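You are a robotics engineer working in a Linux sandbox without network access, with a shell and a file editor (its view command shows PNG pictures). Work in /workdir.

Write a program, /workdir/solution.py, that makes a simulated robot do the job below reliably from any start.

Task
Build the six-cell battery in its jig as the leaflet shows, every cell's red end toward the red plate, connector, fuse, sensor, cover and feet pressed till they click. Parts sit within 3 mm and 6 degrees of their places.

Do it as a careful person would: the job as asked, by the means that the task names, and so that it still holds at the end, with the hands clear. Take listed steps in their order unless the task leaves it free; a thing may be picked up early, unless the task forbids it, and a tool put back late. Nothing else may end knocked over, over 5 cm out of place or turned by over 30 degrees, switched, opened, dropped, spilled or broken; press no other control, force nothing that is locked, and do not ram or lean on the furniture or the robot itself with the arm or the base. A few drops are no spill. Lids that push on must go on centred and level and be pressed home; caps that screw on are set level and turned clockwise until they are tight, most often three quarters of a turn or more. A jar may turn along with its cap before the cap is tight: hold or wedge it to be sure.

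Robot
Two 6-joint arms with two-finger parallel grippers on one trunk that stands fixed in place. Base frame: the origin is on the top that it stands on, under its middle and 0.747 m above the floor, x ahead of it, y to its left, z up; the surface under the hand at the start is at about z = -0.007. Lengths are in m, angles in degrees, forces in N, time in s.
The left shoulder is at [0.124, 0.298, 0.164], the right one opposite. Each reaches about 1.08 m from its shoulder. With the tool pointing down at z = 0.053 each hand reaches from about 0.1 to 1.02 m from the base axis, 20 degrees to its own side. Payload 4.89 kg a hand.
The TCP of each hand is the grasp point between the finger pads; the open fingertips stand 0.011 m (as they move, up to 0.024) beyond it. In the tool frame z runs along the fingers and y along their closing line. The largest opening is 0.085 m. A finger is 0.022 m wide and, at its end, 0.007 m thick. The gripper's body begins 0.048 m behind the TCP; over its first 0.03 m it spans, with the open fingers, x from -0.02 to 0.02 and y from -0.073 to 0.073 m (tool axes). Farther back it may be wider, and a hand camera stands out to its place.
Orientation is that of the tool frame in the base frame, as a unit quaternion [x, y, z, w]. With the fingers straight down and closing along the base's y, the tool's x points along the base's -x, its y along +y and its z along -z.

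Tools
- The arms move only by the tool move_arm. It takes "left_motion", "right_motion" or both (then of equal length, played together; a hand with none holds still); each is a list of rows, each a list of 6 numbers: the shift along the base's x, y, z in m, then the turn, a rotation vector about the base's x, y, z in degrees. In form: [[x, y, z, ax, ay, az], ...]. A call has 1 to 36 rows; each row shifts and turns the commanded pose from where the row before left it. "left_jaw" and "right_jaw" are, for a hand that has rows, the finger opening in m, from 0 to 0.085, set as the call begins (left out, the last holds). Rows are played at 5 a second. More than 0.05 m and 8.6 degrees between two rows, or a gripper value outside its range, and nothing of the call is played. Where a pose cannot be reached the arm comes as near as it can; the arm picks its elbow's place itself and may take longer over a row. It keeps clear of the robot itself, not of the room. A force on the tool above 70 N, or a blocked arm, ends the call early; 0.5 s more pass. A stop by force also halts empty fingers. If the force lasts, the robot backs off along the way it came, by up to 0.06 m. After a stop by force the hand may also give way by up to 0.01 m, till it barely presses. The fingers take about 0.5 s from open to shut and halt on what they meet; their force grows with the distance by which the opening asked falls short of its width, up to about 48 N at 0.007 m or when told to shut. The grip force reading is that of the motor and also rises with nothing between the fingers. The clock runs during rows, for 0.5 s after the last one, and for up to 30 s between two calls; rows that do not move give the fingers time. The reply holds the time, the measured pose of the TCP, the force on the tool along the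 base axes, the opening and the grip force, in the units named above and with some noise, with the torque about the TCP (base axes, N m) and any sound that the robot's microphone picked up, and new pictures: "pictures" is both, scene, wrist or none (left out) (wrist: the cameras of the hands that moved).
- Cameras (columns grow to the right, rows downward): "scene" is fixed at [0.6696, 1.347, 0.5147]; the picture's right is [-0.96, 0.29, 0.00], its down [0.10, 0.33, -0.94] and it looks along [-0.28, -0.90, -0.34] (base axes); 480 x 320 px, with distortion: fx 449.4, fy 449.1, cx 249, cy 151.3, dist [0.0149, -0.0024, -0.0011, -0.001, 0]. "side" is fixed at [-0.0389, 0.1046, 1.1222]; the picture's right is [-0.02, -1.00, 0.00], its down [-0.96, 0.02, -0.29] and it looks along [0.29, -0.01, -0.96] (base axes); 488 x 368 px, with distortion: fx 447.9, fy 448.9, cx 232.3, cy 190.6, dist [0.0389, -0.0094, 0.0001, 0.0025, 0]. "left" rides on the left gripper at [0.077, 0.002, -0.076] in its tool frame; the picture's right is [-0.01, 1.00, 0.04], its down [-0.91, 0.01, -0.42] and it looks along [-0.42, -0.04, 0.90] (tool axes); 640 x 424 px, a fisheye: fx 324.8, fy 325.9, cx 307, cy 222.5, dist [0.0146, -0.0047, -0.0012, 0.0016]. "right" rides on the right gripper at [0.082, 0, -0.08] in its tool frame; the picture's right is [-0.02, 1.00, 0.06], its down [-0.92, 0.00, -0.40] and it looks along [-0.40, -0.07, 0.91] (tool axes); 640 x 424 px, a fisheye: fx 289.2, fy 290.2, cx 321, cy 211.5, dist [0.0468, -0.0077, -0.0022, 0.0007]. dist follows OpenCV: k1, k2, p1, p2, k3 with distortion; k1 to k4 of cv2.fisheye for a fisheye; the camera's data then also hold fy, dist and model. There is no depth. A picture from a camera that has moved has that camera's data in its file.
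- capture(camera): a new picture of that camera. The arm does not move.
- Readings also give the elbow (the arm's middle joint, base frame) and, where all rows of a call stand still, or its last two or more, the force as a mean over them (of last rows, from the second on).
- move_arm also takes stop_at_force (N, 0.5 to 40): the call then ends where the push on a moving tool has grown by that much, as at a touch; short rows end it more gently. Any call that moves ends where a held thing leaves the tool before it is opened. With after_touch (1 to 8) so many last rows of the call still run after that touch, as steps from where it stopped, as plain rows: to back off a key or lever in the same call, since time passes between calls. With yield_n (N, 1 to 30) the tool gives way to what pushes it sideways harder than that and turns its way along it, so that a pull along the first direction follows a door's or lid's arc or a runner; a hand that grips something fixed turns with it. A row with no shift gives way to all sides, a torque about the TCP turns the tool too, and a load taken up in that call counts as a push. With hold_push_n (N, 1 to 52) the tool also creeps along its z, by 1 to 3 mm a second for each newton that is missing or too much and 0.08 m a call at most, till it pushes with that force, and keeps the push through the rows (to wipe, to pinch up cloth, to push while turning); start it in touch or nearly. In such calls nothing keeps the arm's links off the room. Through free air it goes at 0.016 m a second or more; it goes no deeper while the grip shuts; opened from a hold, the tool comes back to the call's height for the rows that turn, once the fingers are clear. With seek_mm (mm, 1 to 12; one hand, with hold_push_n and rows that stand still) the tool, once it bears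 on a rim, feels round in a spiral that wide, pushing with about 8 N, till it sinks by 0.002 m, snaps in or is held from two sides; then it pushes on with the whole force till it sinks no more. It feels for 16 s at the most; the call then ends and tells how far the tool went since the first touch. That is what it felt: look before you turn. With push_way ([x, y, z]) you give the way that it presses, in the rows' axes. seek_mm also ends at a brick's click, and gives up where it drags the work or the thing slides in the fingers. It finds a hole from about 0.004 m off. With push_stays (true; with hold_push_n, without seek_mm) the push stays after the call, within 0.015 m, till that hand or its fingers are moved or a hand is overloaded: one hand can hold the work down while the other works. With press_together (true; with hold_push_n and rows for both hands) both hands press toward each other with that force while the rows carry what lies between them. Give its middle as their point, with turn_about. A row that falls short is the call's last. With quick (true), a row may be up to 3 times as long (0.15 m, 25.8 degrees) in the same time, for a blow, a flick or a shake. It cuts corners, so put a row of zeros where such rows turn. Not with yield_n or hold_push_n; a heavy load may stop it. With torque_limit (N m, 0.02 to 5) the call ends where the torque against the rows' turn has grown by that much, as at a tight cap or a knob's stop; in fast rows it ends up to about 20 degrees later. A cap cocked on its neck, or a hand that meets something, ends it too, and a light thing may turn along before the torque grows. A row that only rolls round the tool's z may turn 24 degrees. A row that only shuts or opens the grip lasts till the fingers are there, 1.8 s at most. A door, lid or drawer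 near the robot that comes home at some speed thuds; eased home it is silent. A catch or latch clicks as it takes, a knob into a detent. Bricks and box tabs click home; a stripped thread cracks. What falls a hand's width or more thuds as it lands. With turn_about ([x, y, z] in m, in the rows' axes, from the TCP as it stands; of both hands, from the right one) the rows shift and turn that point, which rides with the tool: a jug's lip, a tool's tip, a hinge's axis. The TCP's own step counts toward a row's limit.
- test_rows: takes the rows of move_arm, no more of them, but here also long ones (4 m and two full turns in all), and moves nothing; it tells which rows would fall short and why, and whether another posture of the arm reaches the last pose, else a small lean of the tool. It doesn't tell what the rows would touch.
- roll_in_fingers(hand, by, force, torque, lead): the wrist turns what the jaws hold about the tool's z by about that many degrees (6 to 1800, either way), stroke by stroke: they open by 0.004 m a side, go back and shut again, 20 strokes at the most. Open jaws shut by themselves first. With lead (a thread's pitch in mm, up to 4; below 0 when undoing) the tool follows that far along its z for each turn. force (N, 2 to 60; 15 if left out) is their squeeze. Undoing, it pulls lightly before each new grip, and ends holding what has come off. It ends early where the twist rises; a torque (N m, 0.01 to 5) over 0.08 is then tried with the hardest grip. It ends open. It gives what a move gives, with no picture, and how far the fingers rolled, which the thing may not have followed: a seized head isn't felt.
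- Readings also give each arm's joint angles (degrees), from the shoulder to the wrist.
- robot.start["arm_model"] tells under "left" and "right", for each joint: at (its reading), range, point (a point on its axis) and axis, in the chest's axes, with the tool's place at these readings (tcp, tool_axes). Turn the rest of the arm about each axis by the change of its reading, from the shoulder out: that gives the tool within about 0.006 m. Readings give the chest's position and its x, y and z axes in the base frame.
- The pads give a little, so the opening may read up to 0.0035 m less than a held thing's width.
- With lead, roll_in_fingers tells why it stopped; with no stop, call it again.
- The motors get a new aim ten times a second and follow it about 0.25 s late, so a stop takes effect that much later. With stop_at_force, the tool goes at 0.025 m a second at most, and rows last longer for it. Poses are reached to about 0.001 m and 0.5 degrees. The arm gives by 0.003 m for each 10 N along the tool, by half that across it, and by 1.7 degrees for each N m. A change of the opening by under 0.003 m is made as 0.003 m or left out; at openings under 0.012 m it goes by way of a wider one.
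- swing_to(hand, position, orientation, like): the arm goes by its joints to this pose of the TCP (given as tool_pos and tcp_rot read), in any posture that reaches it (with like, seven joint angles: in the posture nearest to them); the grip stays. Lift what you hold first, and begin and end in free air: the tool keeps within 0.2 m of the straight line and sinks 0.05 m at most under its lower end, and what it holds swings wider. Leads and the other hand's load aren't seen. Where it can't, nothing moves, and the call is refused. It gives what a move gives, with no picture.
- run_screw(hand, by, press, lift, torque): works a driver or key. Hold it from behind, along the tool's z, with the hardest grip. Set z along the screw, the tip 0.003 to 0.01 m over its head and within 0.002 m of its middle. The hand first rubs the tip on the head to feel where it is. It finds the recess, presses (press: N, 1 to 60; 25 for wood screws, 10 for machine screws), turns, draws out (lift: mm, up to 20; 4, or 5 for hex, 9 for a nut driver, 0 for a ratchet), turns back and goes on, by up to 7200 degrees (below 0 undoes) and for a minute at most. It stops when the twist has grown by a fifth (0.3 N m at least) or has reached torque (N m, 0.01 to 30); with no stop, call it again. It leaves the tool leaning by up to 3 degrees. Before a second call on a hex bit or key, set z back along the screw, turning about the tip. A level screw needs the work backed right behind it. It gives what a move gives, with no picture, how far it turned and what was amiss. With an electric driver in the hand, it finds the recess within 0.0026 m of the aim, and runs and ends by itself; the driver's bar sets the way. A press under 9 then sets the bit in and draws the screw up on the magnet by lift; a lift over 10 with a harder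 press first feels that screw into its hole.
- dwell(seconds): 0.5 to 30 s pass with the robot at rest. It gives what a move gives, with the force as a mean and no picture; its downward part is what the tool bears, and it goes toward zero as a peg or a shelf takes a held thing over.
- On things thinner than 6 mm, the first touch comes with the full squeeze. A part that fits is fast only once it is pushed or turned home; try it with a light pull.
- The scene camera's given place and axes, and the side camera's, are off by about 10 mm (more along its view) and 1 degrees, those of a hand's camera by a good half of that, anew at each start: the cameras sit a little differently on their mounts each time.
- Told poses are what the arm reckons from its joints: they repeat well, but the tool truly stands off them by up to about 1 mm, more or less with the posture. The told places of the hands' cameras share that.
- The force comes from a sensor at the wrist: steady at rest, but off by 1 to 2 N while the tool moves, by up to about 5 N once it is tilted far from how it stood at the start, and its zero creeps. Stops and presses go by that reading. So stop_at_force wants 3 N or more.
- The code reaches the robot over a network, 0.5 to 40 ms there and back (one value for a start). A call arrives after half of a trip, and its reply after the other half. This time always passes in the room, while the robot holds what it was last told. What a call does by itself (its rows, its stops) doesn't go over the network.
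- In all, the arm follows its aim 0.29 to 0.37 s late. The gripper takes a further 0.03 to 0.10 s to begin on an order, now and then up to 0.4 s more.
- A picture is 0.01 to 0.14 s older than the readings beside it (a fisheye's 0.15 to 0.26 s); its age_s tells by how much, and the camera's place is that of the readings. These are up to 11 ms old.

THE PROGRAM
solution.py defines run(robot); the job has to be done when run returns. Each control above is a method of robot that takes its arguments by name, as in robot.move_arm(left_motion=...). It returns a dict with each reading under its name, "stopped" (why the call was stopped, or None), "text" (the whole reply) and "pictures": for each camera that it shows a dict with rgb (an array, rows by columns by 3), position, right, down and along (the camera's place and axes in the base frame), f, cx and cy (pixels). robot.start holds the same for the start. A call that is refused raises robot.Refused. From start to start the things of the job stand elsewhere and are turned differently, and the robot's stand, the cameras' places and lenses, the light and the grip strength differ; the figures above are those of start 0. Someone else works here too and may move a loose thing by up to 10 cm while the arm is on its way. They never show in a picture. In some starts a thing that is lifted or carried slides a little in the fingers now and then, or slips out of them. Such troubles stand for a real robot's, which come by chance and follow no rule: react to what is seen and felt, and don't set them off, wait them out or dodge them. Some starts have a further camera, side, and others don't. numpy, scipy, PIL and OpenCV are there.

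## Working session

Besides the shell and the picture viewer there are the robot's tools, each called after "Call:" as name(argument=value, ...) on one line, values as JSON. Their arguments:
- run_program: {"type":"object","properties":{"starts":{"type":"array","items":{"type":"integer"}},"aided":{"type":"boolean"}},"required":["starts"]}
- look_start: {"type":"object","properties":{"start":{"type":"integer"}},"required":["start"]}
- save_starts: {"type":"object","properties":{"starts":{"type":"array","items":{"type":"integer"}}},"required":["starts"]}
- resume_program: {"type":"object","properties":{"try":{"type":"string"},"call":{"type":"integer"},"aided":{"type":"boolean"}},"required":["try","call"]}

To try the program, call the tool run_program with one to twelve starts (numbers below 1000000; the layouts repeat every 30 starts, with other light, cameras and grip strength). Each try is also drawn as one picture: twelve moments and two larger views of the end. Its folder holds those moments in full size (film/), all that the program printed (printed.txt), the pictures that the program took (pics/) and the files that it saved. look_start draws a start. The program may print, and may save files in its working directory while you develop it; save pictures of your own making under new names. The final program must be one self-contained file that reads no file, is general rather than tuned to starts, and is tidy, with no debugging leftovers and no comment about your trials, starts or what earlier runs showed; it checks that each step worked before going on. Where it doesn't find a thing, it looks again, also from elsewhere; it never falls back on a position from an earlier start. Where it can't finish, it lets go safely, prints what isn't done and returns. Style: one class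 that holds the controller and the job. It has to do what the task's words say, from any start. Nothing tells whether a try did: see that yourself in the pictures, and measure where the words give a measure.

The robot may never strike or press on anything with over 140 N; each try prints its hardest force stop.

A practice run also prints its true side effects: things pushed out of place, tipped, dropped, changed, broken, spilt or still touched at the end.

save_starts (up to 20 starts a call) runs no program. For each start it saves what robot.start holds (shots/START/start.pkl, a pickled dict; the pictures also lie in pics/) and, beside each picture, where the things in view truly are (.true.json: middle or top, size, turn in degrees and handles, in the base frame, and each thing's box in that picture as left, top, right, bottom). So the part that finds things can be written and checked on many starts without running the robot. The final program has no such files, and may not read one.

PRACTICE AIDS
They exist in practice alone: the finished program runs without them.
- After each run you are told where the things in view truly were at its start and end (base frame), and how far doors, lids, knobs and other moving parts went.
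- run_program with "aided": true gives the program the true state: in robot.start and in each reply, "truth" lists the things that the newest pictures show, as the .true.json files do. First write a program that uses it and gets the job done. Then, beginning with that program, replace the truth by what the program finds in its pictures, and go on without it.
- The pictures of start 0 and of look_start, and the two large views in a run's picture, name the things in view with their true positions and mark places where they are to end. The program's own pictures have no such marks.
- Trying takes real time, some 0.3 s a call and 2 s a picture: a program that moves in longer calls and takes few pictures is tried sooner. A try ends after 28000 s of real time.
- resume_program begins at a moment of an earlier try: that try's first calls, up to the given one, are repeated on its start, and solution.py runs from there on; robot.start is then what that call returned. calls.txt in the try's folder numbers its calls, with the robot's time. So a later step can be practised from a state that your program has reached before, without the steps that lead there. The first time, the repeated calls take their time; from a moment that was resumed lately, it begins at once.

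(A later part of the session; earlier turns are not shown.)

```bash
cd /workdir && cat src/g_find.py src/h_plan.py
```

```text
    # ------------------------------------------------------------ finding parts

    def settled(self, model, frames):
        """The poses, raised or lowered till the model touches the bare bench; the very rim of a step doesn't count."""
        points = placed(frames, np.vstack([model.corners, model.points]))
        return shifted(frames, (under(self.footing, points) - points[..., 2]).max(-1)[..., None] * EZ)

    def cut_outs(self, kind, spot, views, skip=None):
        """Up to three near views of a spot from different sides, marked for a kind of part."""
        points = np.vstack([spot + CORNERS * kind.model.half.max() * [0.6, 0.6, 0], [spot] * 4])
        rays = np.array([view.camera[:3, 3] - spot for view in views])
        worth = np.array([sample(view.clear, project(view, points)).mean() ** 3 for view in views]) * rays[:, 2] / dot(rays, rays) ** 1.5
        others = [(part.kind.model, part.frame) for part in self.parts
                  if part is not skip and part.seat is None and np.linalg.norm(part.frame[:3, 3] - spot) < 0.3]
        chosen = []
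        while not chosen or len(chosen) < 3 and worth.max() > 0:
            chosen.append(marked(altered(views[worth.argmax()], rim=self.rim), kind.model, spot, others))
            worth *= np.minimum(np.linalg.norm(unit(rays) - unit(rays[worth.argmax()]), axis=1), 0.7)
        return chosen

    def search(self, kind, spot, views):
        """For each way in which a kind of part can rest, its likeliest rough poses near a spot."""
        model, size = kind.model, kind.model.half.max()
        slope = min(50 * np.ptp(under(self.ground, spot + lattice((-size, size), (-size, size), 0, size / 6))) / size, 50) * (size < 0.06)

        def frames(values, rest):
            axes = turn(values[:, 2:3] * EZ) @ turn(values[:, 3:] @ [EX, EY]) @ rest
            return self.settled(model, pose(spot + values[:, :2] @ [EX, EY], axes))

        found = []
        for rest in kind.rests:
            half, stride = np.abs(rest) @ model.half, 0.002 + size / 12
            values = self.chance.uniform(-1, 1, (int((100 + 6000 * size) * (1 + slope / 30)), 5)) * np.r_[0.8 * half[:2], 180, slope, slope]
            values[:int(100 + 6000 * size), 3:] = 0
            values[:, :2] = (turn(values[:, 2:3] * EZ)[:, :2, :2] @ values[:, :2, None])[..., 0]
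            noise = np.r_[stride, stride, 75 * stride / size, np.minimum(0.14 / half[1::-1], 5) + slope / 8]
            for step in np.geomspace(1, 0.0004 / stride, int(6 + 110 * size)):
                trials = frames(values, rest)
                merit, share = pose_scores(model, trials, views)
                if step < 0.7 and share.max() < 0:
                    break
                merit -= np.abs(merit).max() * 0.015 * trials[:, 2, 3] / MM
                best = values[np.argsort(-merit)[:int(4 + 12 * step)]]
                change = self.chance.normal(0, step * noise, (80, 5)) * (self.chance.random((80, 5)) < 0.7)
                change[::5, 2] += 180
                values = np.vstack([best, self.chance.choice(best, 80) + change])
            found += [frames(values[:1], rest)[0] @ pose(axes=flip) for flip in kind.flips if (rest @ flip)[2, 2] > -0.7]
        return found

    def levelled(self, kind, frame):
        """The nearest pose in which a part rests without leaning."""
        ups = np.array([(rest @ flip @ twin)[2] for rest in kind.rests for flip in kind.flips for twin in kind.twins])
        up = frame[:3, :3] @ ups[np.argmax(ups @ frame[2, :3])]
        return self.settled(kind.model, nudged(frame, np.r_[0, 0, 0, unit(np.cross(up, EZ)) * np.degrees(np.arccos(min(up[2], 1)))]))

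    def identify(self, kind, guesses, views, hops=0):
        """The part at the best of some poses once they are fitted; hops are further guesses made round the best."""
        model, found = kind.model, []
        jumps = np.r_[np.minimum(1 + 0.1 * model.half / MM, 7), np.minimum(0.15 / model.half[[1, 0, 0]], 8)]
        for guess in list(guesses) + [None] * hops:
            if guess is None:
                guess = found[0].frame @ nudged(pose(), self.chance.normal(0, jumps) * (self.chance.random(6) < (0.8, 0.4, 0.4, 0.4, 0.3, 0.3)))
            free = self.refine(model, guess, views)
            level = self.refine(model, self.levelled(kind, free[0]), views, SLIDING)
            flat = np.ptp(under(self.ground, placed(level[0], model.points))) < MM
            fits = [(*level, 1), (*free, 0.5 if flat else 0.75)]
            if not flat:
                fits.append((*self.refine(model, self.settled(model, free[0]), views, SLIDING), 0.92))
            for (frame, support, odds), evidence, share in zip(fits, *pose_scores(model, np.array([fit[0] for fit in fits]), views)):
                found.append(Record(kind=kind, frame=frame, evidence=evidence * support * odds, trust=share + support - 0.4, seat=None, presses=0))
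            found.sort(key=lambda part: -part.evidence)
        return found[0]

    def refine(self, model, frame, views, spread=(3, 3, 1.5, 4, 4, 5), windows=(5, 3, 2)):
        """The pose with the model's edges drawn onto those of the views, and how well they agree."""
        blockers = [(part.kind.model, part.frame) for part in self.fitted() if box_gap(frame[:3, 3], part.frame, part.kind.model.half) < 0.02]
        step, support = fit_edges(lambda values: [(view, view.camera, model, nudged(frame, values), blockers) for view in views],
                                  spread, windows)
        return nudged(frame, step), support.mean()

    def sightings(self, kind, views, count):
        """Searches the spots where the views show a kind's colour; the likeliest come first."""
        def hint(view):
            like = np.maximum(likeness(kind.colour, view.shades), likeness(kind.colour, view.shades, SIDE_LIGHT))
            return like * np.maximum(view.odd, 0.7 * dot(view.grain, view.grain) * view.sure * view.bench)

        chart, spots = self.top_view(views, hint, self.level + 0.01)
        taken = np.full(MAP_SHAPE, -1, np.float32)
        for part in self.parts:
            if part.seat is None:
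                stamp(taken, part.kind.model, part.frame)
        chart[widened(taken[::2, ::2], 4) > -1] = 0
        size = kind.model.half.max()
        chart = cv2.GaussianBlur(chart, (0, 0), min(size / (5 * MM), 5))
        peaks = np.flatnonzero((chart == widened(chart, int(6 + 150 * size))) & (chart > 0.06 * chart.max() + 0.005))
        peaks = peaks[np.argsort(-chart.flat[peaks])[:count]]
        for spot in spots.reshape(-1, 3)[peaks]:
            near = self.cut_outs(kind, spot, views)
            part = self.identify(kind, self.search(kind, spot, near), near)
            part.trust -= 0.15 * sum(name == kind.name and np.linalg.norm(part.frame[:3, 3] - place) < 0.015 for name, place in self.dismissed)
            part.trust -= 0.3 * any(overlap(part, other, 0.05, 0) for other in self.parts if other.seat is None)
            yield part

    def missing(self, name):
        return max(len(self.kinds[name].seats) - sum(part.kind.name == name for part in self.parts), 0)

    def take_stock(self, views, faintest=0.27):
        """Adds the missing parts that the views show; where kinds compete for a spot the better fit wins."""
        for names, least in ((("cover", "shell"), 0.3), (("cell",), 0.4), (("plus plate", "fuse", "sensor"), 0.45),
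                             (self.kinds, 0.5), (self.kinds, faintest)):
            found = [part for name in names if self.missing(name)
                     for part in self.sightings(self.kinds[name], views, self.missing(name) + (16 if least == faintest else 6))
                     if part.trust > min(least, 0.27)]
            rivals = []
            for part in sorted(found, key=lambda part: -part.evidence):
                group = next((group for group in rivals if overlap(part, group[0])), None)
                if group:
                    group.append(part)
                else:
                    rivals.append([part])
            wanted = [name for name in names for _ in range(self.missing(name))]
            picks = [[next((part for part in group if part.kind.name == name), None) for group in rivals] for name in wanted]
            merits = np.array([[part.trust * max(part.evidence, 1) / max(group[0].evidence, 1) if part else 0
                                for part, group in zip(row, rivals)] for row in picks], ndmin=2)
            self.parts += [picks[row][column] for row, column in zip(*linear_sum_assignment(-merits)) if merits[row, column] > least]

    def look_round(self, spot):
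        """Adds the missing parts that two wide views of a spot show."""
        first = self.look(spot, None, 12, 0.29)
        second = self.look(spot, heading(spot - first.camera[:3, 3]) + 70, 22, 0.29)
        self.take_stock([self.read(first), self.read(second)], 0.4)

    def find_again(self, part, spot):
        """Forgets where a part was, and looks for it round a spot."""
        self.parts = [other for other in self.parts if other is not part]
        self.look_round(spot)

    def check_jig(self):
        """Looks for parts that have come to lie on the jig; each is taken for the nearest one of its kind."""
        known, self.parts = self.parts, self.fitted()
        try:
            self.look_round(self.jig[:3, 3])
            strays = self.in_the_way()
        finally:
            self.parts = known
        for stray in strays:
            alike = [part for part in self.parts if part.kind is stray.kind and part.seat is None]
            alike.sort(key=lambda part: np.linalg.norm((part.frame - stray.frame)[:3, 3]))
            if alike and (overlap(stray, alike[0]) or not self.missing(stray.kind.name)):
                self.parts = [part for part in self.parts if part is not alike[0]]
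        self.parts, self.jig_checked = self.parts + strays, True

    def fetch(self, name):
        """The likeliest and nearest loose part of a kind; if none is known, the bench is searched anew, then the trays and the jig."""
        for search in (lambda: self.survey(self.chance.uniform(-3, 15)), self.comb, None):
            loose = [part for part in self.parts if part.kind.name == name and part.seat is None]
            if loose:
                return min(loose, key=lambda part: np.linalg.norm(part.frame[:3, 3] - BASE[self.hand]) - 3 * min(part.trust, 0.5))
            if search:
                self.take_stock([self.read(view) for view in search()], 0.15)
        raise RuntimeError(f"no {name} was found")

    def comb(self):
        """Close, slanting views of the trays and the jig, on which some parts hardly show."""
        views = []
        for spot in placed(self.jig, COMBED):
            with contextlib.suppress(RuntimeError):
                views.append(self.look(spot, self.chance.uniform(0, 360), 32, 0.2))
        return views

    def recognise(self, kind, part, views):
        """What close views show of a kind of part at the place of a known one."""
        spot = part.frame[:3, 3]
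        views = self.cut_outs(kind, spot, views, part)
        seats = [shifted(self.seat_pose(kind, seat), proud * EZ) for seat in self.free_seats(kind) for proud in (0, 0.004, 0.008)]
        guesses = [frame for frame in [part.frame] + seats if np.linalg.norm(frame[:3, 3] - spot) < 0.03]
        found = self.identify(kind, self.search(kind, spot, views) + guesses, views, 14)
        if kind.sign:
            found.frame = self.right_way_round(kind, found.frame, views)
        if kind.axis is not None:
            rolled = found.frame @ pose(axes=turn(np.outer(range(0, 360, 2), kind.axis)))
            found.frame = rolled[np.argmax(rolled[:, 2, 2] - rolled[:, 2, 0])]
        return found

    def examine(self, part):
        """Pins a loose part down, what it is and which way round it lies, from close views on both its long sides and on an end."""
        kind, spot = part.kind, part.frame[:3, 3]
        side = heading(part.frame[:3, 0 if abs(part.frame[2, 0]) < 0.7 else 2]) + 90 + self.chance.uniform(-15, 15)
        side += 180 * (abs(wrapped(side - heading(self.aim[self.hand][:3, 0]))) > 90)
        end = 90 * np.sign(wrapped(heading(BASE[self.hand] - spot) - side))
        views = [self.read(self.look(spot, side + way, slant, 0.145 + 0.4 * kind.model.half[0])) for way, slant in ((0, 38), (end, 20), (180, 38))]
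        found = self.recognise(kind, part, views)
        if kind.name in LOOK_ALIKES and found.trust < 0.7:
            rivals = [self.recognise(self.kinds[name], part, views) for name in LOOK_ALIKES if name != kind.name and self.free_seats(self.kinds[name])]
            found = max([rival for rival in rivals if rival.trust > 0.35 and rival.evidence > 1.3 * found.evidence] or [found], key=lambda each: each.evidence)
        if found.kind is not kind or found.trust < (0.19 if part.presses or self.seat_under(found) is None else 0.05):
            self.parts += [found] * (found.kind is not kind and not any(overlap(found, other) for other in self.parts if other.kind is found.kind))
            self.find_again(part, spot)
            self.dismissed.append((kind.name, spot))
            raise RuntimeError(f"the {kind.name} wasn't where it had been seen")
        part.frame, part.trust = found.frame, found.trust

    def right_way_round(self, kind, frame, views):
        """Of the poses with the same outline, the one that puts a part's print where the views show it."""
        def clearness(flip):
            marks = [lettering(kind.sign, flip @ pose(axes=twin), view) for twin in kind.twins for view in views]
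            return max([mark for mark in marks if mark is not None] + [0.9] * int(flip[2, 2] < -0.7), default=1 + 0.05 * flip[2, 2])

        best = max(frame @ pose(axes=np.array(kind.flips)), key=clearness)
        return self.identify(kind, [best], views).frame

    def confirm(self, part, view):
        """Corrects a part's pose from the hand that is about to take it."""
        kind, spot = part.kind, part.frame[:3, 3]
        views = self.cut_outs(kind, spot, [view], part)
        frame, support = self.refine(kind.model, part.frame, views, SLIDING, (6, 4, 3, 2))
        if support + pose_scores(kind.model, frame[None], views)[1][0] < 0.42:
            self.find_again(part, spot)
            raise RuntimeError(f"the {kind.name} has moved")
        part.frame = frame

    # ------------------------------------------------------------ planning

    def relief(self, skip=None):
        """The heights of the bench and of all parts but one."""
        relief = self.ground.copy()
        for part in self.parts:
            if part is not skip:
                stamp(relief, part.kind.model, part.frame)
        return relief

    def fitted(self, name=None):
        return [part for part in self.parts if name in (part.kind.name, None) and part.seat is not None]

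    def free_seats(self, kind):
        return sorted(set(range(len(kind.seats))) - {part.seat for part in self.fitted(kind.name)})

    def seat_pose(self, kind, seat):
        shell = self.fitted("shell")
        return (shell[0].frame if shell else shifted(self.jig, kind.model.half[2] * EZ)) @ kind.seats[seat]

    def seat_under(self, part):
        """The free seat in whose mouth a loose part already stands the right way round, or None."""
        for seat, twin in itertools.product(self.free_seats(part.kind), part.kind.twins):
            miss = step_between(self.seat_pose(part.kind, seat) @ pose(axes=twin), part.frame)
            if (np.abs(miss) < (2.5, 2.5, 9, 10, 10, 23 if part.kind.name == "foot" else 6)).all():
                return seat
        return None

    def free_spots(self, part, relief):
        """Some places on the bare table, with room round them, that both arms reach with ease."""
        space = cv2.distanceTransform(np.uint8((relief < self.level + MM) & (self.paint == TABLE)), cv2.DIST_L2, 3) * MM
        spots = placed(self.jig, lattice((-0.45, 0.45), (-0.26, 0.3), -JIG_HEIGHT, 0.01))
        reaches = np.array([np.linalg.norm((spots - BASE[hand])[:, :2], axis=1) for hand in SIDE])
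        spare = under(space, spots) - part.kind.model.half[0]
        merit = (np.minimum(spare, 0.05) - 0.4 * np.abs(reaches - reaches.clip(0.36, 0.7)).sum(0)
                 - 0.6 * np.maximum(0.2 - np.linalg.norm(spots[:, :2], axis=1), 0) - (spare < 0.008))
        chosen = []
        while len(chosen) < 5:
            chosen.append(spots[merit.argmax()])
            merit[np.linalg.norm(spots - chosen[-1], axis=1) < 0.07] -= 0.5
        return chosen

    def picks(self, kind, frame, reliefs):
        """The ways to take a part at a pose, as (hand, indices of grasps, their merits, opening)."""
        grasps = kind.grasps
        tools = frame @ grasps.frames
        for width, slack in itertools.product(np.unique(grasps.widths), (0.012, 0.006)):
            opening = min(width + slack, WIDEST)
            index = np.flatnonzero((grasps.widths == width) & (opening > width + 0.0015) & (tools[:, 2, 2] < STEEPEST) & (np.abs(tools[:, 2, 1]) < 0.5))
            near, wide = (headroom(relief, tools[index], gripper_points(width, opening)) for relief in reliefs)
            merits = (grasps.merits[index] - 1.2 * tools[index, 2, 2] + 60 * np.minimum(near, 0.0025)
                      + 60 * np.clip(wide, -0.004, 0) + 40 * slack)
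            index, merits = index[near > 0.6 * MM], merits[near > 0.6 * MM]
            if len(index):
                keys = np.c_[grasps.groups[index], (tools[index, :3, 3] / 0.005).round()]
                _, some, spread = np.unique(keys, return_index=True, return_inverse=True, axis=0)
                for hand in SIDE:
                    ease = self.ease(hand, tools[index[some]], opening)[spread.ravel()]
                    tried = [np.abs((tools[index] - tool) * (1, 1, 1, 10)).max((1, 2)) < 0.2 for who, tool in self.failed if who == hand]
                    able = (ease > -1) & (sum(tried) < 2)
                    yield hand, index[able], (merits + ease - 0.15 * len(tried) - 0.4 * sum(tried))[able], opening

    def ease(self, hand, tools, opening):
        """How much low tool poses suit an arm; -1 where it can't get there and away again."""
        room = np.minimum(self.best_room(hand, tools, opening=opening, low=True), self.best_room(hand, self.hovering(tools, 0.015), opening=opening))
        reach = np.linalg.norm(tools[:, :3, 3] - BASE[hand], axis=1)
        return np.where(room > 0.002, 25 * np.minimum(room, 0.01) - 0.3 * reach - np.maximum(reach - 0.8, 0) + 0.03 * (hand == self.hand), -1)

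    def transfers(self, part, picks, goals, relief, seat):
        """The ways to bring a part to any of some goals, best first."""
        kind, found = part.kind, []
        longest_drop = 0.3 * MM if seat is None else 0.012 if kind.name == "cell" else 0.003
        twins = pose(axes=np.array(kind.twins if seat is not None or len(kind.twins) < 3 else [np.eye(3)]))
        for hand, index, merits, opening in picks:
            if not len(index):
                continue
            width, options = kind.grasps.widths[index[0]], []
            points = gripper_points(width, width + RELEASE)
            for rank, (goal, twin) in enumerate(itertools.product(goals, twins)):
                tools = goal @ twin @ kind.grasps.frames[index]
                able = np.flatnonzero(tools[:, 2, 2] < (STEEPEST if seat is None else -0.9 if kind.model.half[0] < 0.1 else -0.68))
                drops = np.maximum(MM - headroom(relief, tools[able], points), 0)
                total = merits[able] - 70 * drops - (1 if seat is None else 6) * (1 + tools[able, 2, 2]) - 0.3 * rank / len(goals) / len(twins)
                order = np.argsort(-total)
                order = order[drops[order] < longest_drop]
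                for best in order[np.unique(kind.grasps.groups[index[able[order]]], return_index=True)[1]]:
                    options.append(Record(part=part, hand=hand, grasp=kind.grasps.frames[index[able[best]]], width=width, opening=opening,
                                          goal=goal @ twin, twin=twin, seat=seat, merit=total[best], taker=None))
            options = sorted(options, key=lambda option: -option.merit)[:400]
            if options:
                ease = self.ease(hand, np.array([option.goal @ option.grasp for option in options]), width + RELEASE)
                found += [altered(option, merit=option.merit + each) for option, each in zip(options, ease) if each > -1]
        return sorted(found, key=lambda option: -option.merit)

    def plan(self, part, frame, stages=(0, 1, 2, 3)):
        """The next move for a part, or None: to its seat (0), else onto a free spot, upright (1), lying (2) or just as it is (3)."""
        kind, relief = part.kind, self.relief(part)
        reliefs = widened(relief, 2), widened(relief, 5)
        picks = list(self.picks(kind, frame, reliefs))
        for stage in stages:
            if stage == 0 and kind.name == "board" and frame[2, 2] < 0.5:
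                options = self.hand_overs(part, frame, relief)
            elif stage == 0:
                seat = self.seat_under(altered(part, frame=frame)) or self.free_seats(kind)[0]
                options = self.transfers(part, picks, [self.seat_pose(kind, seat)], widened(relief, 1), seat)
            else:
                rest = kind.rests[min(stage, len(kind.rests)) - 1] if stage < 3 else self.levelled(kind, frame)[:3, :3]
                goals = [pose(spot, turn(EZ, way) @ rest) for spot in self.free_spots(part, relief) for way in range(0, 360, 30)]
                options = self.transfers(part, picks, self.settled(kind.model, np.array(goals)), reliefs[1], None)
            for option in options[:60:6]:
                if stage != 2 or self.plan(part, option.goal, (1, 0)):
                    return option
        return None

    def hand_overs(self, part, frame, relief):
        """At most one way to take the lying board by its long edges, near an end, and pass it to the other hand."""
        kind, (length, _, height) = part.kind, part.kind.model.half
        levelling = pose(axes=turn(EX, np.degrees(np.arctan2(frame[2, 2], frame[2, 1]))))
        ends, shares, leans, depths = np.array(list(itertools.product((1, -1), (0.75, 0.55, 0.95), (0, 20, 40), np.arange(1.7, 5, 0.2) * MM))).T
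        axes = turn(np.outer(-ends * leans, EZ)) @ turn(EX, 90) @ turn(np.outer(90 - 90 * ends, EZ))
        corners = np.outer(ends * shares * length, EX) - np.outer(depths - np.sin(np.radians(leans)) * PAD_WIDTH / 2, EY)
        edges = Record(frames=pose(corners - tip_reach(2 * height) * axes[:, :, 2], axes), widths=np.full(len(ends), 2 * height),
                       merits=400 * depths - leans / 30 - np.abs(shares - 0.75), groups=ends + leans)
        gives = [(merit, hand, edges.frames[each], opening)
                 for hand, index, merits, opening in self.picks(altered(kind, grasps=edges), frame @ levelling, (widened(relief, 2), widened(relief, 5)))
                 for each, merit in zip(index, merits)]
        meetings = np.array([pose(spot + 0.085 * EZ, turn(EZ, way) @ turn(EX, roll))
                             for spot in self.free_spots(part, relief) for way in range(0, 360, 15) for roll in (35, 45, 55)])
        for _, hand, grasp, opening in sorted(gives, key=lambda give: -give[0])[:60:4]:
            frames, away = kind.grasps.frames, -np.sign(grasp[0, 3])
            index = np.flatnonzero((frames[:, 2, 2] < -0.99) & (frames[:, 0, 0] * away > 0.9) & ((frames[:, 0, 3] - grasp[0, 3]) * away > 0.046))
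            takes = self.transfers(part, [(OTHER[hand], index, kind.grasps.merits[index], 0.022)], [self.seat_pose(kind, 0)], widened(relief, 1), 0)
            if takes:
                tools = {hand: meetings @ grasp, OTHER[hand]: meetings @ takes[0].grasp}
                room = np.min([self.room(each, tools[each] @ pose(back * EZ), tools[OTHER[each]], 0.03) for each in SIDE for back in (-0.03, -0.08)], 0)
                strain = sum(np.abs(arm_state(each, tools[each])[0][:, 2:] - (100, 110, 90, 0)) @ (1, 0.5, 1, 0.3) for each in SIDE)
                if room.max() > 0.008:
                    meeting = meetings[np.argmin(strain + 1000 * (room < 0.008))]
                    return [Record(part=part, hand=hand, grasp=levelling @ grasp, width=2 * height, opening=opening, seat=0,
                                   goal=meeting @ inverse(levelling), taker=altered(takes[0], grip=meeting @ takes[0].grasp))]
        return []
```

```bash
cd /workdir && cat src/i_job.py src/f_bench.py
```

```text
    # ------------------------------------------------------------ handling

    def pick(self, plan):
        """Takes hold of a part as planned."""
        part, hand = plan.part, plan.hand
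        hover = self.hovering(part.frame @ plan.grasp, 0.015)
        wide = self.best_room(hand, hover[None])[0] > 0
        self.confirm(part, self.read(self.picture(hover, hand, WIDEST if wide else plan.opening)))
        relief, grip = widened(self.relief(part), 1), part.frame @ plan.grasp
        spare, spare_open = (headroom(relief, grip, gripper_points(opening)) for opening in (plan.width, plan.opening))
        self.move(hand, [shifted(grip, 0.022 * EZ)], plan.opening, rest=2)
        feel = spare_open + 0.002 if min(spare, spare_open) < 0.0018 else 0
        touch = self.lower(grip, 0.003, feel)
        if touch is not None:
            if touch > 0.003:
                raise RuntimeError(f"a finger landed on something beside the {part.kind.name}")
            part.frame = shifted(part.frame, np.clip(touch + spare_open, -0.002, 0.002) * EZ)
            stretch = (tip_reach(plan.opening) - tip_reach(plan.width)) * grip[2, 2]
            grip = shifted(grip, (touch + stretch + np.clip(spare - 0.0005, 0.0002, 0.0015)) * EZ)
        if feel or touch is not None:
            self.move(hand, [grip])
        self.move(hand, jaw=plan.width - SQUEEZE, rest=3)
        if not self.holds(plan):
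            raise RuntimeError(f"the fingers didn't close on the {part.kind.name}")
        planned = inverse(plan.grasp)
        self.load = altered(plan, held=shifted(planned, (inverse(self.tool(hand)) @ part.frame - planned)[:3, 3] * [1, 0, 1]))

    def sight_load(self, view):
        """Measures how the part sits in the fingers, where it may have slid; most likely that is downward."""
        load, view = self.load, self.read(frame_view(altered(view), self.mount[view.hand], 0))
        if not self.holds(load):
            raise RuntimeError(f"the {load.part.kind.name} has slipped out")
        model = load.part.kind.model
        ends = with_edges(model, np.abs(unit(model.spans) @ load.held[0, :3]) < 0.8)
        view.odd[:], view.sure[:] = np.maximum(view.odd, 0.6), 1
        view = marked(altered(view, rim=self.rim), model, (view.tool @ load.held)[:3, 3], ())
        spread = 1, 0.15, 2, 0.3, min(2, 0.02 / np.abs(load.held[0, :3] * model.half).max()), 0.3

        def fit(shape, start, windows):
            step, support = fit_edges(lambda step: [(view, view.camera, shape, view.tool @ nudged(load.held, start + step), ())], spread, windows)
            return start + step, support[0]

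        slides = (0, 0), (0, 2.5), (0, 5), (3, 0), (-3, 0), (5.5, 0), (-5.5, 0), (8, 0), (-8, 0)
        steps, supports = map(np.array, zip(*[fit(model, (x, 0, z, 0, 0, 0), (4, 3, 2, 1.5)) for x, z in slides]))
        merits = supports + [fit(ends, step, ())[1] for step in steps] + pose_scores(ends, view.tool @ nudged(load.held, steps), [view])[1]
        doubts = np.minimum(0.06 * np.abs(steps[:, 0]), 0.2) + np.maximum(0.02 * steps[:, 2], -0.12 * steps[:, 2])
        load.held = nudged(load.held, steps[np.argmax(merits - doubts)])

    def sight_jig(self, view):
        """Measures the shell's place in the jig; returns the correction for where this arm reckons the jig to be."""
        host = (self.fitted("cover") + self.fitted("shell"))[:1]
        fronts = [(part.kind.model, part.frame) for part in self.parts if part.seat is not None]
        if self.load:
            fronts.append((self.load.part.kind.model, view.tool @ self.load.held))

        def unpack(values):
            return [nudged(self.jig, step) @ inverse(self.jig) for step in (values[:6], np.r_[values[6:8], 0, 0, 0, values[8]])]

        def scene(values):
            error, slide = unpack(values)
            return [(view, view.camera, self.jig_shape, error @ self.jig, fronts)] + [
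                (view, view.camera, part.kind.model, error @ slide @ part.frame, [each for each in fronts if each[1] is not part.frame]) for part in host]

        values, _ = fit_edges(scene, (1, 1, 0.5, 0.15, 0.15, 0.3, 0.3, 0.3, 0.15), (5, 3, 2, 1.5))
        error, slide = unpack(values)
        for part in self.parts:
            if part.seat is not None:
                part.frame = slide @ part.frame
        return error

    def set_down(self, goal):
        """Puts the held part down on the bench at a pose."""
        hand, load = self.hand, self.load
        self.sight_load(self.picture(self.hovering(goal @ inverse(load.held), 0.015)))
        hover, touch = self.aim[hand], self.lower(goal @ inverse(load.held), 0.005, 0.004)
        if touch is not None and touch > 0.006:
            self.move(hand, [hover])
            raise RuntimeError(f"something lies where the {load.part.kind.name} was to go")
        self.load, load.part.frame, load.part.presses = None, goal, 0
        self.move(hand, jaw=load.width + RELEASE, rest=2)
        self.move(hand, [self.hovering(self.aim[hand])], load.opening)

    def feel_in(self, place, clear, mouth, beyond):
        """Lowers the held part toward its place, and beside it for as long as it lands on a rim.

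        Returns the place over which it has entered, or None.
        """
        hand, touches = self.hand, []
        spots = shifted(place, PECKS @ place[:3, :2].T * (MM, MM, 0))
        for count in range(len(spots) + 1):
            rim = max([0] + [each for each in touches if each < clear + 0.005])
            inside = max(mouth, min(mouth + 0.0015, rim - 0.0007), min(mouth + 0.004, rim - 0.0045))
            last = count == len(spots) or min(touches, default=inside) < inside
            spot = spots[np.argmin(touches + 0.3 * MM * np.linalg.norm(PECKS[:count], axis=1)) if last else count]
            above = shifted(spot, (max([clear] + touches) + 0.003) * EZ)
            self.move(hand, [shifted(self.aim[hand], max((above - self.aim[hand])[2, 3], 0) * EZ), above], rest=1)
            touch = self.lower(spot, clear + MM, beyond, ENTRY_FORCE)
            if touch is None or self.clicked or touch < inside + 0.0007 * last:
                return spot
            if last or count > 3 and min(touches) > clear + 0.005:
                return None
            touches.append(touch)

    def insert(self):
        """Puts the held part into its seat."""
        load, hand = self.load, self.hand
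        kind, relief = load.part.kind, widened(self.relief(load.part), 1)
        entry = -headroom(widened(relief, 4), load.goal, np.vstack([kind.model.corners, kind.model.middles]))
        self.go(hand, self.hovering(load.goal @ inverse(load.held), 0.015))
        self.clicked = False
        for _ in range(2):
            if self.move(hand, [shifted(load.goal @ inverse(load.held), (entry + 0.008) * EZ)], stop_at_force=ENTRY_FORCE):
                self.rise(0.005)
            view = self.picture()
            self.sight_load(view)
            error = self.sight_jig(view)
            load.goal = error @ self.seat_pose(kind, load.seat) @ load.twin
            place = load.goal @ inverse(load.held)
            spare = headroom(relief, inverse(error) @ place, gripper_points(load.width, load.width + RELEASE)) - MM
            drop = max(-spare, 0)
            entered = self.feel_in(shifted(place, drop * EZ), entry - drop, max(kind.catch - drop, 0.0024), np.clip(spare, 0, 0.006))
            if entered is not None:
                return self.push_home(shifted(entered, -drop * EZ), -spare - MM / 2, error)
            gap = entry + 0.008 - (self.aim[hand] - place)[2, 3]
            self.rise(max(gap, 0.004))
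            if gap < 0.003:
                break
        self.jig_checked = False
        raise RuntimeError(f"the {kind.name} didn't go into its seat")

    def push_home(self, place, floor, error):
        """Pushes on the held part, which has entered its seat, lets go of it, and presses it if it hasn't clicked.

        From here on it is never pulled back, as it might take the shell with it.
        """
        load, self.load = self.load, None
        part, kind = load.part, load.part.kind
        part.frame = self.seat_pose(kind, load.seat)
        self.bear_down(place, *((HARDEST_PUSH, max(floor, -0.006)) if kind.catch else (LIGHT_PUSH, max(floor, 0) + MM)))
        self.move(self.hand, jaw=load.width + RELEASE, rest=2)
        self.rise(0.03)
        self.press(part, load.seat, error)

    def press(self, part, seat, error):
        """Feels whether a part is down in its seat, and presses it with the shut fingers till it is or till it clicks."""
        hand, kind = self.hand, part.kind
        frame, proud = self.seat_pose(kind, seat), 0
        if not (kind.catch and self.clicked):
            tops = self.pressing_poses(hand, part, frame, [heading(self.aim[hand][:3, 1]) - 90])
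            if not tops:
                raise RuntimeError(f"the {hand} hand can't press the {kind.name}")
            top = error @ tops[0]
            self.move(hand, [shifted(top, 0.024 * EZ)], 0, rest=2)
            proud, part.presses = self.lower(top, 0.009, 0.004), part.presses + 1
            if proud is not None and (-0.0025 if kind.catch else MM) < proud < 0.011:
                proud = self.bear_down(top, *((HARDEST_PUSH, -0.003) if kind.catch else (2 * LIGHT_PUSH, MM)))
            self.rise(0.012)
        silent = kind.catch and not self.clicked
        if proud is not None and abs(proud) < (0.0012 * (part.presses > 1) if silent else 0.0025):
            if silent:
                print(f"The {kind.name} is pressed right down, but no click was heard.")
            part.frame, part.seat = frame, seat
            self.map_battery()
        self.move(hand, [self.hovering(self.aim[hand], 0.015)])
        if part.seat is None:
            self.jig_checked = part.presses != 2 and proud is not None and proud < 0.006
            raise RuntimeError(f"the {kind.name} isn't home in its seat")

    def pressing_poses(self, hand, part, frame, headings):
        """Poses, the most upright first, in which a hand's shut fingers bear on a seated part and on nothing else."""
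        tools, crown = [], placed(frame, part.kind.crown)
        for (lean, roll), way, shift in itertools.product(((0, 0), (12, 0), (-12, 0), (0, 12), (0, -12), (22, 0), (-22, 0)), headings, (0, 4, -4)):
            axes = turn(EZ, way) @ turn(EY, lean) @ turn(EX, roll) @ DOWN
            corner = np.r_[-np.sign(axes[2, :2].round(2)) * (PAD_WIDTH / 2, PAD_THICKNESS), tip_reach(0)]
            tools.append(pose(crown - axes @ corner + axes[:, 0] * (MM, MM, 0) * shift, axes))
        tools = np.array(tools)
        free = headroom(widened(self.relief(part), 2), tools, gripper_points(0)) > -MM / 2
        return list(tools[free & (self.ease(hand, tools, 0) > -1)])

    def press_in_place(self, part, seat):
        """Presses home a part that lies in a seat without being held."""
        self.clicked = False
        for hand in (self.hand, OTHER[self.hand]):
            frame = self.seat_pose(part.kind, seat)
            for top in self.pressing_poses(hand, part, frame, heading(frame[:3, 0]) + np.array([0, 180, 90, -90]))[:1]:
                return self.press(part, seat, self.sight_jig(self.picture(self.hovering(top, 0.015), hand, 0.06)))
        raise RuntimeError(f"no hand reaches the {part.kind.name}")

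    def hand_over(self):
        """Passes the held part to the other hand, which takes it by its faces."""
        give, take = self.load, self.load.taker
        self.sight_load(self.picture(give.goal @ give.grasp))
        grip = shifted(take.grip, (self.tool(give.hand) @ give.held - give.goal)[:3, 3])
        clear = pose(-0.04 * EZ)
        self.go(take.hand, grip @ clear, take.opening)
        if not self.move(take.hand, [grip], stop_at_force=TOUCH_FORCE):
            self.move(take.hand, jaw=0, rest=3)
        passed = self.holds(take) and self.holds(give)
        leaves, self.load = (give, altered(take, held=inverse(take.grasp))) if passed else (take, give)
        self.move(leaves.hand, jaw=leaves.width + 0.014, rest=2)
        self.move(leaves.hand, [self.aim[leaves.hand] @ clear @ clear])
        self.hand = self.load.hand
        if not passed:
            raise RuntimeError(f"the other hand didn't get the {give.part.kind.name}")

    def recover(self):
        """Draws the hand up, puts back what it still holds, and looks for what has slipped out."""
        hand, load = self.hand, self.load
        if load and not self.holds(load):
            self.load, load.part.frame = None, self.settled(load.part.kind.model, self.aim[hand] @ load.held)
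        with contextlib.suppress(RuntimeError):
            if not self.load:
                self.move(hand, jaw=self.opening(hand) + 0.006, rest=1)
            self.move(hand, [shifted(self.aim[hand], 0.015 * EZ), self.hovering(self.aim[hand], 0.015)])
        if self.load:
            self.put_back()
        elif load and (load.seat is None or np.linalg.norm((load.part.frame - load.goal)[:2, 3]) > 0.01):
            with contextlib.suppress(RuntimeError):
                self.find_again(load.part, load.part.frame[:3, 3])

    def put_back(self):
        """Puts the held part down where it was taken, else on a free spot, else right below the hand."""
        hand, load = self.hand, self.load
        model, carried = load.part.kind.model, self.aim[hand] @ load.held
        spare = pose(np.array(self.free_spots(load.part, self.relief(load.part))), self.levelled(load.part.kind, carried)[:3, :3])
        for goal in [load.part.frame] * all(part is not load.part for part in self.in_the_way()) + list(self.settled(model, spare)):
            with contextlib.suppress(RuntimeError):
                if self.load and self.holds(load):
                    self.set_down(goal)
        if self.load:
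            load.part.frame = self.settled(model, self.aim[hand] @ load.held)
            with contextlib.suppress(RuntimeError):
                self.lower(load.part.frame @ inverse(load.held))
            self.load = None
            with contextlib.suppress(RuntimeError):
                self.move(hand, jaw=load.width + RELEASE, rest=2)
                self.rise(0.05)

    # ------------------------------------------------------------ the job

    def advance(self, part, stages):
        """Makes one move with a loose part, or with a neighbour that hems it in."""
        kind = part.kind
        self.examine(part)
        seat = self.seat_under(part) if 0 in stages else None
        if seat is not None and not part.presses and not kind.sign:
            return self.press_in_place(part, seat)
        plan = self.plan(part, part.frame, stages)
        if not plan:
            neighbours = [other for other in self.loose_within(part.frame, kind.model.half + 0.025) if other is not part]
            if seat is not None:
                return self.press_in_place(part, seat)
            if not neighbours or 0 not in stages:
                self.failed = []
                raise RuntimeError(f"there is no way to take the {kind.name}")
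            return self.advance(neighbours[self.chance.integers(len(neighbours))], (1, 2, 3))
        self.failed.append((plan.hand, part.frame @ plan.grasp))
        self.pick(plan)
        place = plan.goal @ inverse(self.load.held)
        if seat is not None and seat == plan.seat and kind.catch > (part.frame - plan.goal)[2, 3] > -kind.catch:
            self.clicked, self.idle = False, self.force()
            return self.push_home(place, -0.003, pose())
        self.move(self.hand, [shifted(self.aim[self.hand], 0.015 * EZ), self.hovering(self.aim[self.hand], 0.015)])
        if plan.taker:
            self.hand_over()
        if plan.seat is None:
            self.set_down(plan.goal)
        else:
            self.insert()
        self.failed.pop()

    def loose_within(self, frame, half):
        return [part for part in self.parts if part.seat is None and box_gap(placed(part.frame, part.kind.model.points), frame, half).min() < 0]

    def in_the_way(self):
        """The loose parts that lie where the battery is built, or the fingers go beside it."""
        return self.loose_within(self.jig, self.kinds["shell"].model.half + (0.008, 0.018, 0.03))

    def fit(self, name):
        """Fits all parts of a kind, after clearing the jig of others."""
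        kind, self.failed = self.kinds[name], []
        for _ in range(14 + 4 * len(kind.seats)):
            if not self.free_seats(kind):
                return
            try:
                if not self.jig_checked:
                    self.check_jig()
                strays = sorted(self.in_the_way(), key=lambda part: part.kind is kind)
                part = strays[0] if strays else self.fetch(name)
                self.advance(part, range(part.kind is not kind, 4))
            except (RuntimeError, ValueError, self.robot.Refused) as trouble:
                print(f"{name}: {trouble}")
                self.recover()
        if self.free_seats(kind):
            raise RuntimeError(f"the {name} couldn't be fitted")

    def build(self):
        """Does the job step by step, draws the hands away, and tells what is left undone."""
        names = [name for step in STEPS for name in step]
        try:
            self.get_bearings()
            while names:
                self.fit(names[0])
                names.pop(0)
        except (RuntimeError, self.robot.Refused) as trouble:
            print(f"Stopping: {trouble}")
        with contextlib.suppress(RuntimeError, self.robot.Refused):
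            self.recover()
            self.rise(0.08)
        print("Not fitted: " + ", ".join(names) if names else "The battery is built.")


def run(robot):
    BatteryBuilder(robot).build()

    # ------------------------------------------------------------ the bench

    def learn_camera(self, views):
        """Notes one camera's place on its hand, its rays, and its colour cast as the fingers show it."""
        hand, (rows, columns) = views[0].hand, views[0].clear.shape
        lenses = np.array([inverse(view.tool) @ view.told for view in views])
        self.lens[hand] = pose(lenses[:, :3, 3].mean(0), Rotation.from_matrix(lenses[:, :3, :3]).mean().as_matrix())
        self.rays[hand] = sight_lines(views[0], np.dstack(np.meshgrid(range(columns), range(rows)))).astype(np.float32)
        knuckle = lattice(10, (48, 62), (-45, -32), 1.5) * MM
        greys = [np.median(sample(cv2.blur(view.image, (3, 3)), project(view, placed(view.tool, knuckle * [1, side, 1]))), 0)
                 for view in views for side in (1, -1)]
        self.balance[hand] = np.float32(np.median([(grey[1] + 1) / (grey + 1) for grey in greys], 0) * [1, 1, 0.96])

    def top_view(self, views, feature, height):
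        """The mean of a per-pixel feature over the bench, with one cell to two millimetres."""
        spots = MAP_CORNER + 2 * MM * np.dstack(np.meshgrid(range(MAP_SHAPE[1] // 2), range(MAP_SHAPE[0] // 2)))
        spots = np.dstack([spots, np.full(spots.shape[:2], height)])
        total, weights = np.zeros((2,) + spots.shape[:2], np.float32)
        for view in views:
            x, y = np.maximum((view.camera[:2, 3] - MAP_CORNER - 0.4) / (2 * MM), 0).astype(int)
            near = np.s_[y:y + 400, x:x + 400]
            pixels = project(view, spots[near])
            weight = unit(spots[near] - view.camera[:3, 3])[..., 2] ** 8 * sample(view.clear, pixels)
            total[near] += weight * sample(np.float32(feature(view)), pixels)
            weights[near] += weight
        return total / (weights + 1e-3), spots

    @staticmethod
    def find_slab(chart, spots, allowed, half, headings):
        """The pose of the rectangle that stands out most from its surroundings in a top view."""
        reach = np.arange(-int(half[0] * 0.7), int(half[0] * 0.7) + 1)
        offsets = 2.0 * np.dstack(np.meshgrid(reach, reach))
        found = []
        for way in headings:
            spans = np.abs(offsets @ turn(EZ, way)[:2, :2])
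            template = np.float32(2.0 * (spans < half).all(-1) - (spans < half + 18).all(-1))
            match = np.where(allowed, cv2.filter2D(chart, -1, template), -np.inf)
            found.append((match.max(), pose(spots.reshape(-1, 3)[match.argmax()], turn(EZ, way))))
        return max(found, key=lambda each: each[0])[1]

    def green_only(self, view):
        """The view with nothing in it but the outline of the green table top."""
        green = np.clip(greenness(cv2.blur(view.image, (3, 3)) * self.balance[view.hand]), 0.01, 0.09)
        return altered(view, image=cv2.merge([2000 * green] * 3))

    def spot_jig(self, views):
        def ruddy(view):
            red, green, blue = cv2.split(view.image * self.balance[view.hand])
            return 2.0 * ((red > 1.13 * green) & (red > 1.2 * blue)) - 1

        chart, spots = self.top_view(views, ruddy, 0.005)
        allowed = (np.abs(spots[..., 0] - 0.33) < 0.2) & (np.abs(spots[..., 1]) < 0.45)
        return self.find_slab(chart, spots, allowed, JIG_HALF, range(-126, -53, 3))

    def calibrate(self, views, guess):
        """Finds both camera mounts, the kit's scale, and where each arm reckons the jig to be."""
        jig, pads = jig_model(), pad_model()
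        slab = build_model([("orange", block(*JIG_HALF, (-9, 0)))], piece=7)
        slab.smooth[:] = True
        hands = {hand: [view for view in views if view.hand == hand] for hand in SIDE}
        fingers = [altered(own[0], image=np.mean([view.image for view in own], 0), clear=own[0].lit, told=self.lens[hand])
                   for hand, own in hands.items()]
        near = [view for view in views if np.linalg.norm((view.told - guess)[:2, 3]) < 0.3
                and len(edges_in_sight(view, view.camera, jig, guess)[0]) > 80]

        def unpack(values):
            steps = dict(zip(SIDE, values[:24].reshape(2, 12)))
            return ({hand: nudged(pose(), step[:6]) for hand, step in steps.items()},
                    {hand: nudged(guess, step[6:]) for hand, step in steps.items()}, 1 + values[24] / 100)

        def scene(shown, model, close_ups):
            def entries(values):
                mounts, frames, scale = unpack(values)
                return ([(view, view.told @ mounts[view.hand], model, scaled(frames[view.hand], scale), ()) for view in shown]
                        + [(view, view.told @ mounts[view.hand], pads, pose(), ()) for view in close_ups])
            return entries

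        spread = [7, 7, 7, 1, 1, 1, 10, 10, 10, 0.2, 0.2, 3] * 2 + [8]
        values, _ = fit_edges(scene([self.green_only(view) for view in near], slab, []), spread, (28, 20, 12, 6))
        values, _ = fit_edges(scene(near, jig, []), spread, (4, 3), values)
        values, support = fit_edges(scene(near, jig, fingers * 10), spread, (5, 4, 3, 2, 2), values)
        if min(np.median(support[:len(near)]), *support[-2:]) < 0.35:
            return False
        self.mount, frames, self.scale = unpack(values)
        middle = np.mean(list(frames.values()), 0)
        self.jig = pose(middle[:3, 3], turn(EZ, heading(middle[:3, 0])))
        self.level = self.jig[2, 3] - JIG_HEIGHT
        for hand in SIDE:
            self.offset[hand] = (self.jig - frames[hand])[:3, 3]
            self.aim[hand] = shifted(self.aim[hand], self.offset[hand])
            for view in hands[hand]:
                view.told, view.tool = shifted(np.array([view.told, view.tool]), self.offset[hand])
                frame_view(view, self.mount[hand])
        return True

    def map_bench(self, views):
        """Finds the table, the trays and the leaflet round the jig, and maps their heights and colours."""
        bench = shifted(self.jig, -JIG_HEIGHT * EZ)
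        outlines = [self.green_only(view) for view in views]
        chart, spots = self.top_view(outlines, lambda view: 1 - 2.0 * (view.image[..., 0] > 100), self.level)
        local = placed(inverse(bench), spots)

        def fitted(model, guess, shown, spread, windows):
            def frame(values):
                return scaled(nudged(guess, np.r_[values[:2], 0, 0, 0, values[2]]), 1 + values[3] / 100)
            shown = [view for view in shown if np.linalg.norm((view.camera - guess)[:2, 3]) < 0.38]
            return frame(fit_edges(lambda values: [(view, view.camera, model, frame(values), ()) for view in shown], spread, windows)[0])

        behind = (np.abs(local[..., 0]) < 0.25) & (np.abs(local[..., 1] - 0.29) < 0.08)
        stand = self.find_slab(chart, spots, behind, np.array([204, 85]), heading(bench[:3, 0]) + np.arange(-12, 13, 3))
        leaflet = leaflet_model()
        stand = fitted(leaflet, stand @ pose(-0.085 * EY), outlines, (10, 10, 2, 4), (16, 10, 5, 3))
        fixtures = [(JIG, jig_model(), scaled(shifted(bench, JIG_HEIGHT * EZ), self.scale)), (0, leaflet, scaled(stand, 1.02))]
        for hand, size in (("left", 1.0), ("right", self.scale)):
            tray, guess = tray_model(hand), scaled(bench @ pose((-0.315 * SIDE[hand], 0.035, TRAY_HEIGHT)), size)
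            fixtures.append((TRAY, tray, fitted(tray, guess, views, (3, 3, 0.1, 0.1), (6, 4, 2))))
        table = build_model([("green", block(640, (-380, 425), (-30, 0)))], piece=100)
        plinth = build_model([("black", block(103, 94, (-12, 0)))], piece=100)
        self.ground = np.full(MAP_SHAPE, self.level, np.float32)
        self.paint, self.fussy = np.zeros((2,) + MAP_SHAPE, np.uint8)
        self.surface = self.ground - MM
        for paint, model, frame in [(TABLE, table, bench)] + fixtures + [(PLINTH, plinth, pose(BASE[hand] * [1, 1, 0])) for hand in SIDE]:
            before = self.surface.copy()
            stamp(self.surface, model, frame if paint != PLINTH else shifted(frame, max(0, self.level + MM / 4) * EZ))
            self.paint[self.surface > before] = paint
            if paint != PLINTH:
                stamp(self.ground, model, frame)
        for centre, radius in ((BASE["left"], 86), (BASE["right"], 86), (np.zeros(3), 60)):
            cv2.circle(self.paint, ((centre[:2] - MAP_CORNER) / MM).round().astype(int), radius, 0, -1)
        details = [placed(fixtures[0][2], outline(*JIG_LABEL, 0) * MM), placed(bench, outline((595, 630), (370, 405), 0) * MM)]
        details += [placed(frame, (outline((-5, 5), (-5, 5), 0) + corner * (model.half / MM - 7.3)) * MM)
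                    for paint, model, frame in fixtures if paint for corner in CORNERS[1::2]]
        for rim in details:
            cv2.fillConvexPoly(self.fussy, ((rim[:, :2] - MAP_CORNER) / MM).round().astype(np.int32), 1)
        upright = pose(stand[:3, 3], unit(stand[:3, :3]))
        self.boxes = [(upright @ pose(axes=turn(EX, 60.7)) @ pose((0, 0.15, -0.04)), np.array([0.22, 0.16, 0.045]))] + surroundings(bench)
        self.kinds, self.jig_shape = part_kinds(self.scale), jig_model(self.scale)
        self.bare = self.ground
        self.map_battery()

    def map_battery(self):
        """Brings the height maps up to date with the parts that are fitted."""
        built = np.full(MAP_SHAPE, -1, np.float32)
        for part in self.fitted():
            stamp(built, part.kind.model, part.frame)
        self.ground, self.rim = np.maximum(self.bare, built), widened(built, 2) - MM
        self.footing = -widened(-self.ground, 1)

    def read(self, view):
        """Prepares a view for finding parts, by tracing its rays down to the bare bench."""
        rays, eye = self.rays[view.hand] @ np.float32(view.camera[:3, :3].T), view.camera[:3, 3]
        slope = rays[..., :2] / np.minimum(rays[..., 2:], -0.2)

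        def met(chart, height):
            return cv2.remap(chart, np.float32((eye[:2] - MAP_CORNER) / MM) + slope * np.float32((height - eye[2]) / MM), None, cv2.INTER_NEAREST)

        heights = np.full(view.clear.shape, self.level, np.float32)
        for height in self.level + MM * np.r_[1.5:15:2, 20:280:12]:
            if height < eye[2]:
                heights[met(self.surface, height) > height] = height
        paint = met(self.paint, heights[..., None])
        steps = cv2.morphologyEx(heights + paint, cv2.MORPH_GRADIENT, np.ones((2, 2))) > MM
        weigh_pixels(view, self.balance[view.hand], paint, widened(met(self.fussy, heights[..., None]) | steps, 2) > 0)
        for part in self.parts:
            if part.seat is not None:
                discount(view, part.kind.model, part.frame)
        return view

    def get_bearings(self):
        """Surveys the bench, calibrates on the jig, and maps the bench and the parts on it."""
        views = []
        for attempt in range(3):
            views += self.survey(9 * attempt, SURVEY[:5])
            for hand in SIDE:
                self.learn_camera([view for view in views if view.hand == hand])
            guess = self.spot_jig(views)
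            self.boxes = [(guess @ pose((0, 0.39, 0)), np.array([0.32, 0.2, 0.31]))] + surroundings(guess)
            for hand in (self.hand, OTHER[self.hand]):
                views += self.sweep(hand, SURVEY[5:], 9 * attempt)
                for side, slant, distance in ((180, 24, 0.2), (180, 3, 0.17), (90, 14, 0.19), (-90, 14, 0.19), (-30, 28, 0.2)):
                    with contextlib.suppress(RuntimeError):
                        views.append(self.look(guess[:3, 3], SIDE[hand] * side + 25 * attempt, slant, distance, [hand]))
            if self.calibrate(views, guess):
                self.map_bench(views)
                self.take_stock([self.read(view) for view in views])
                return
        raise RuntimeError("the jig wasn't found")
```

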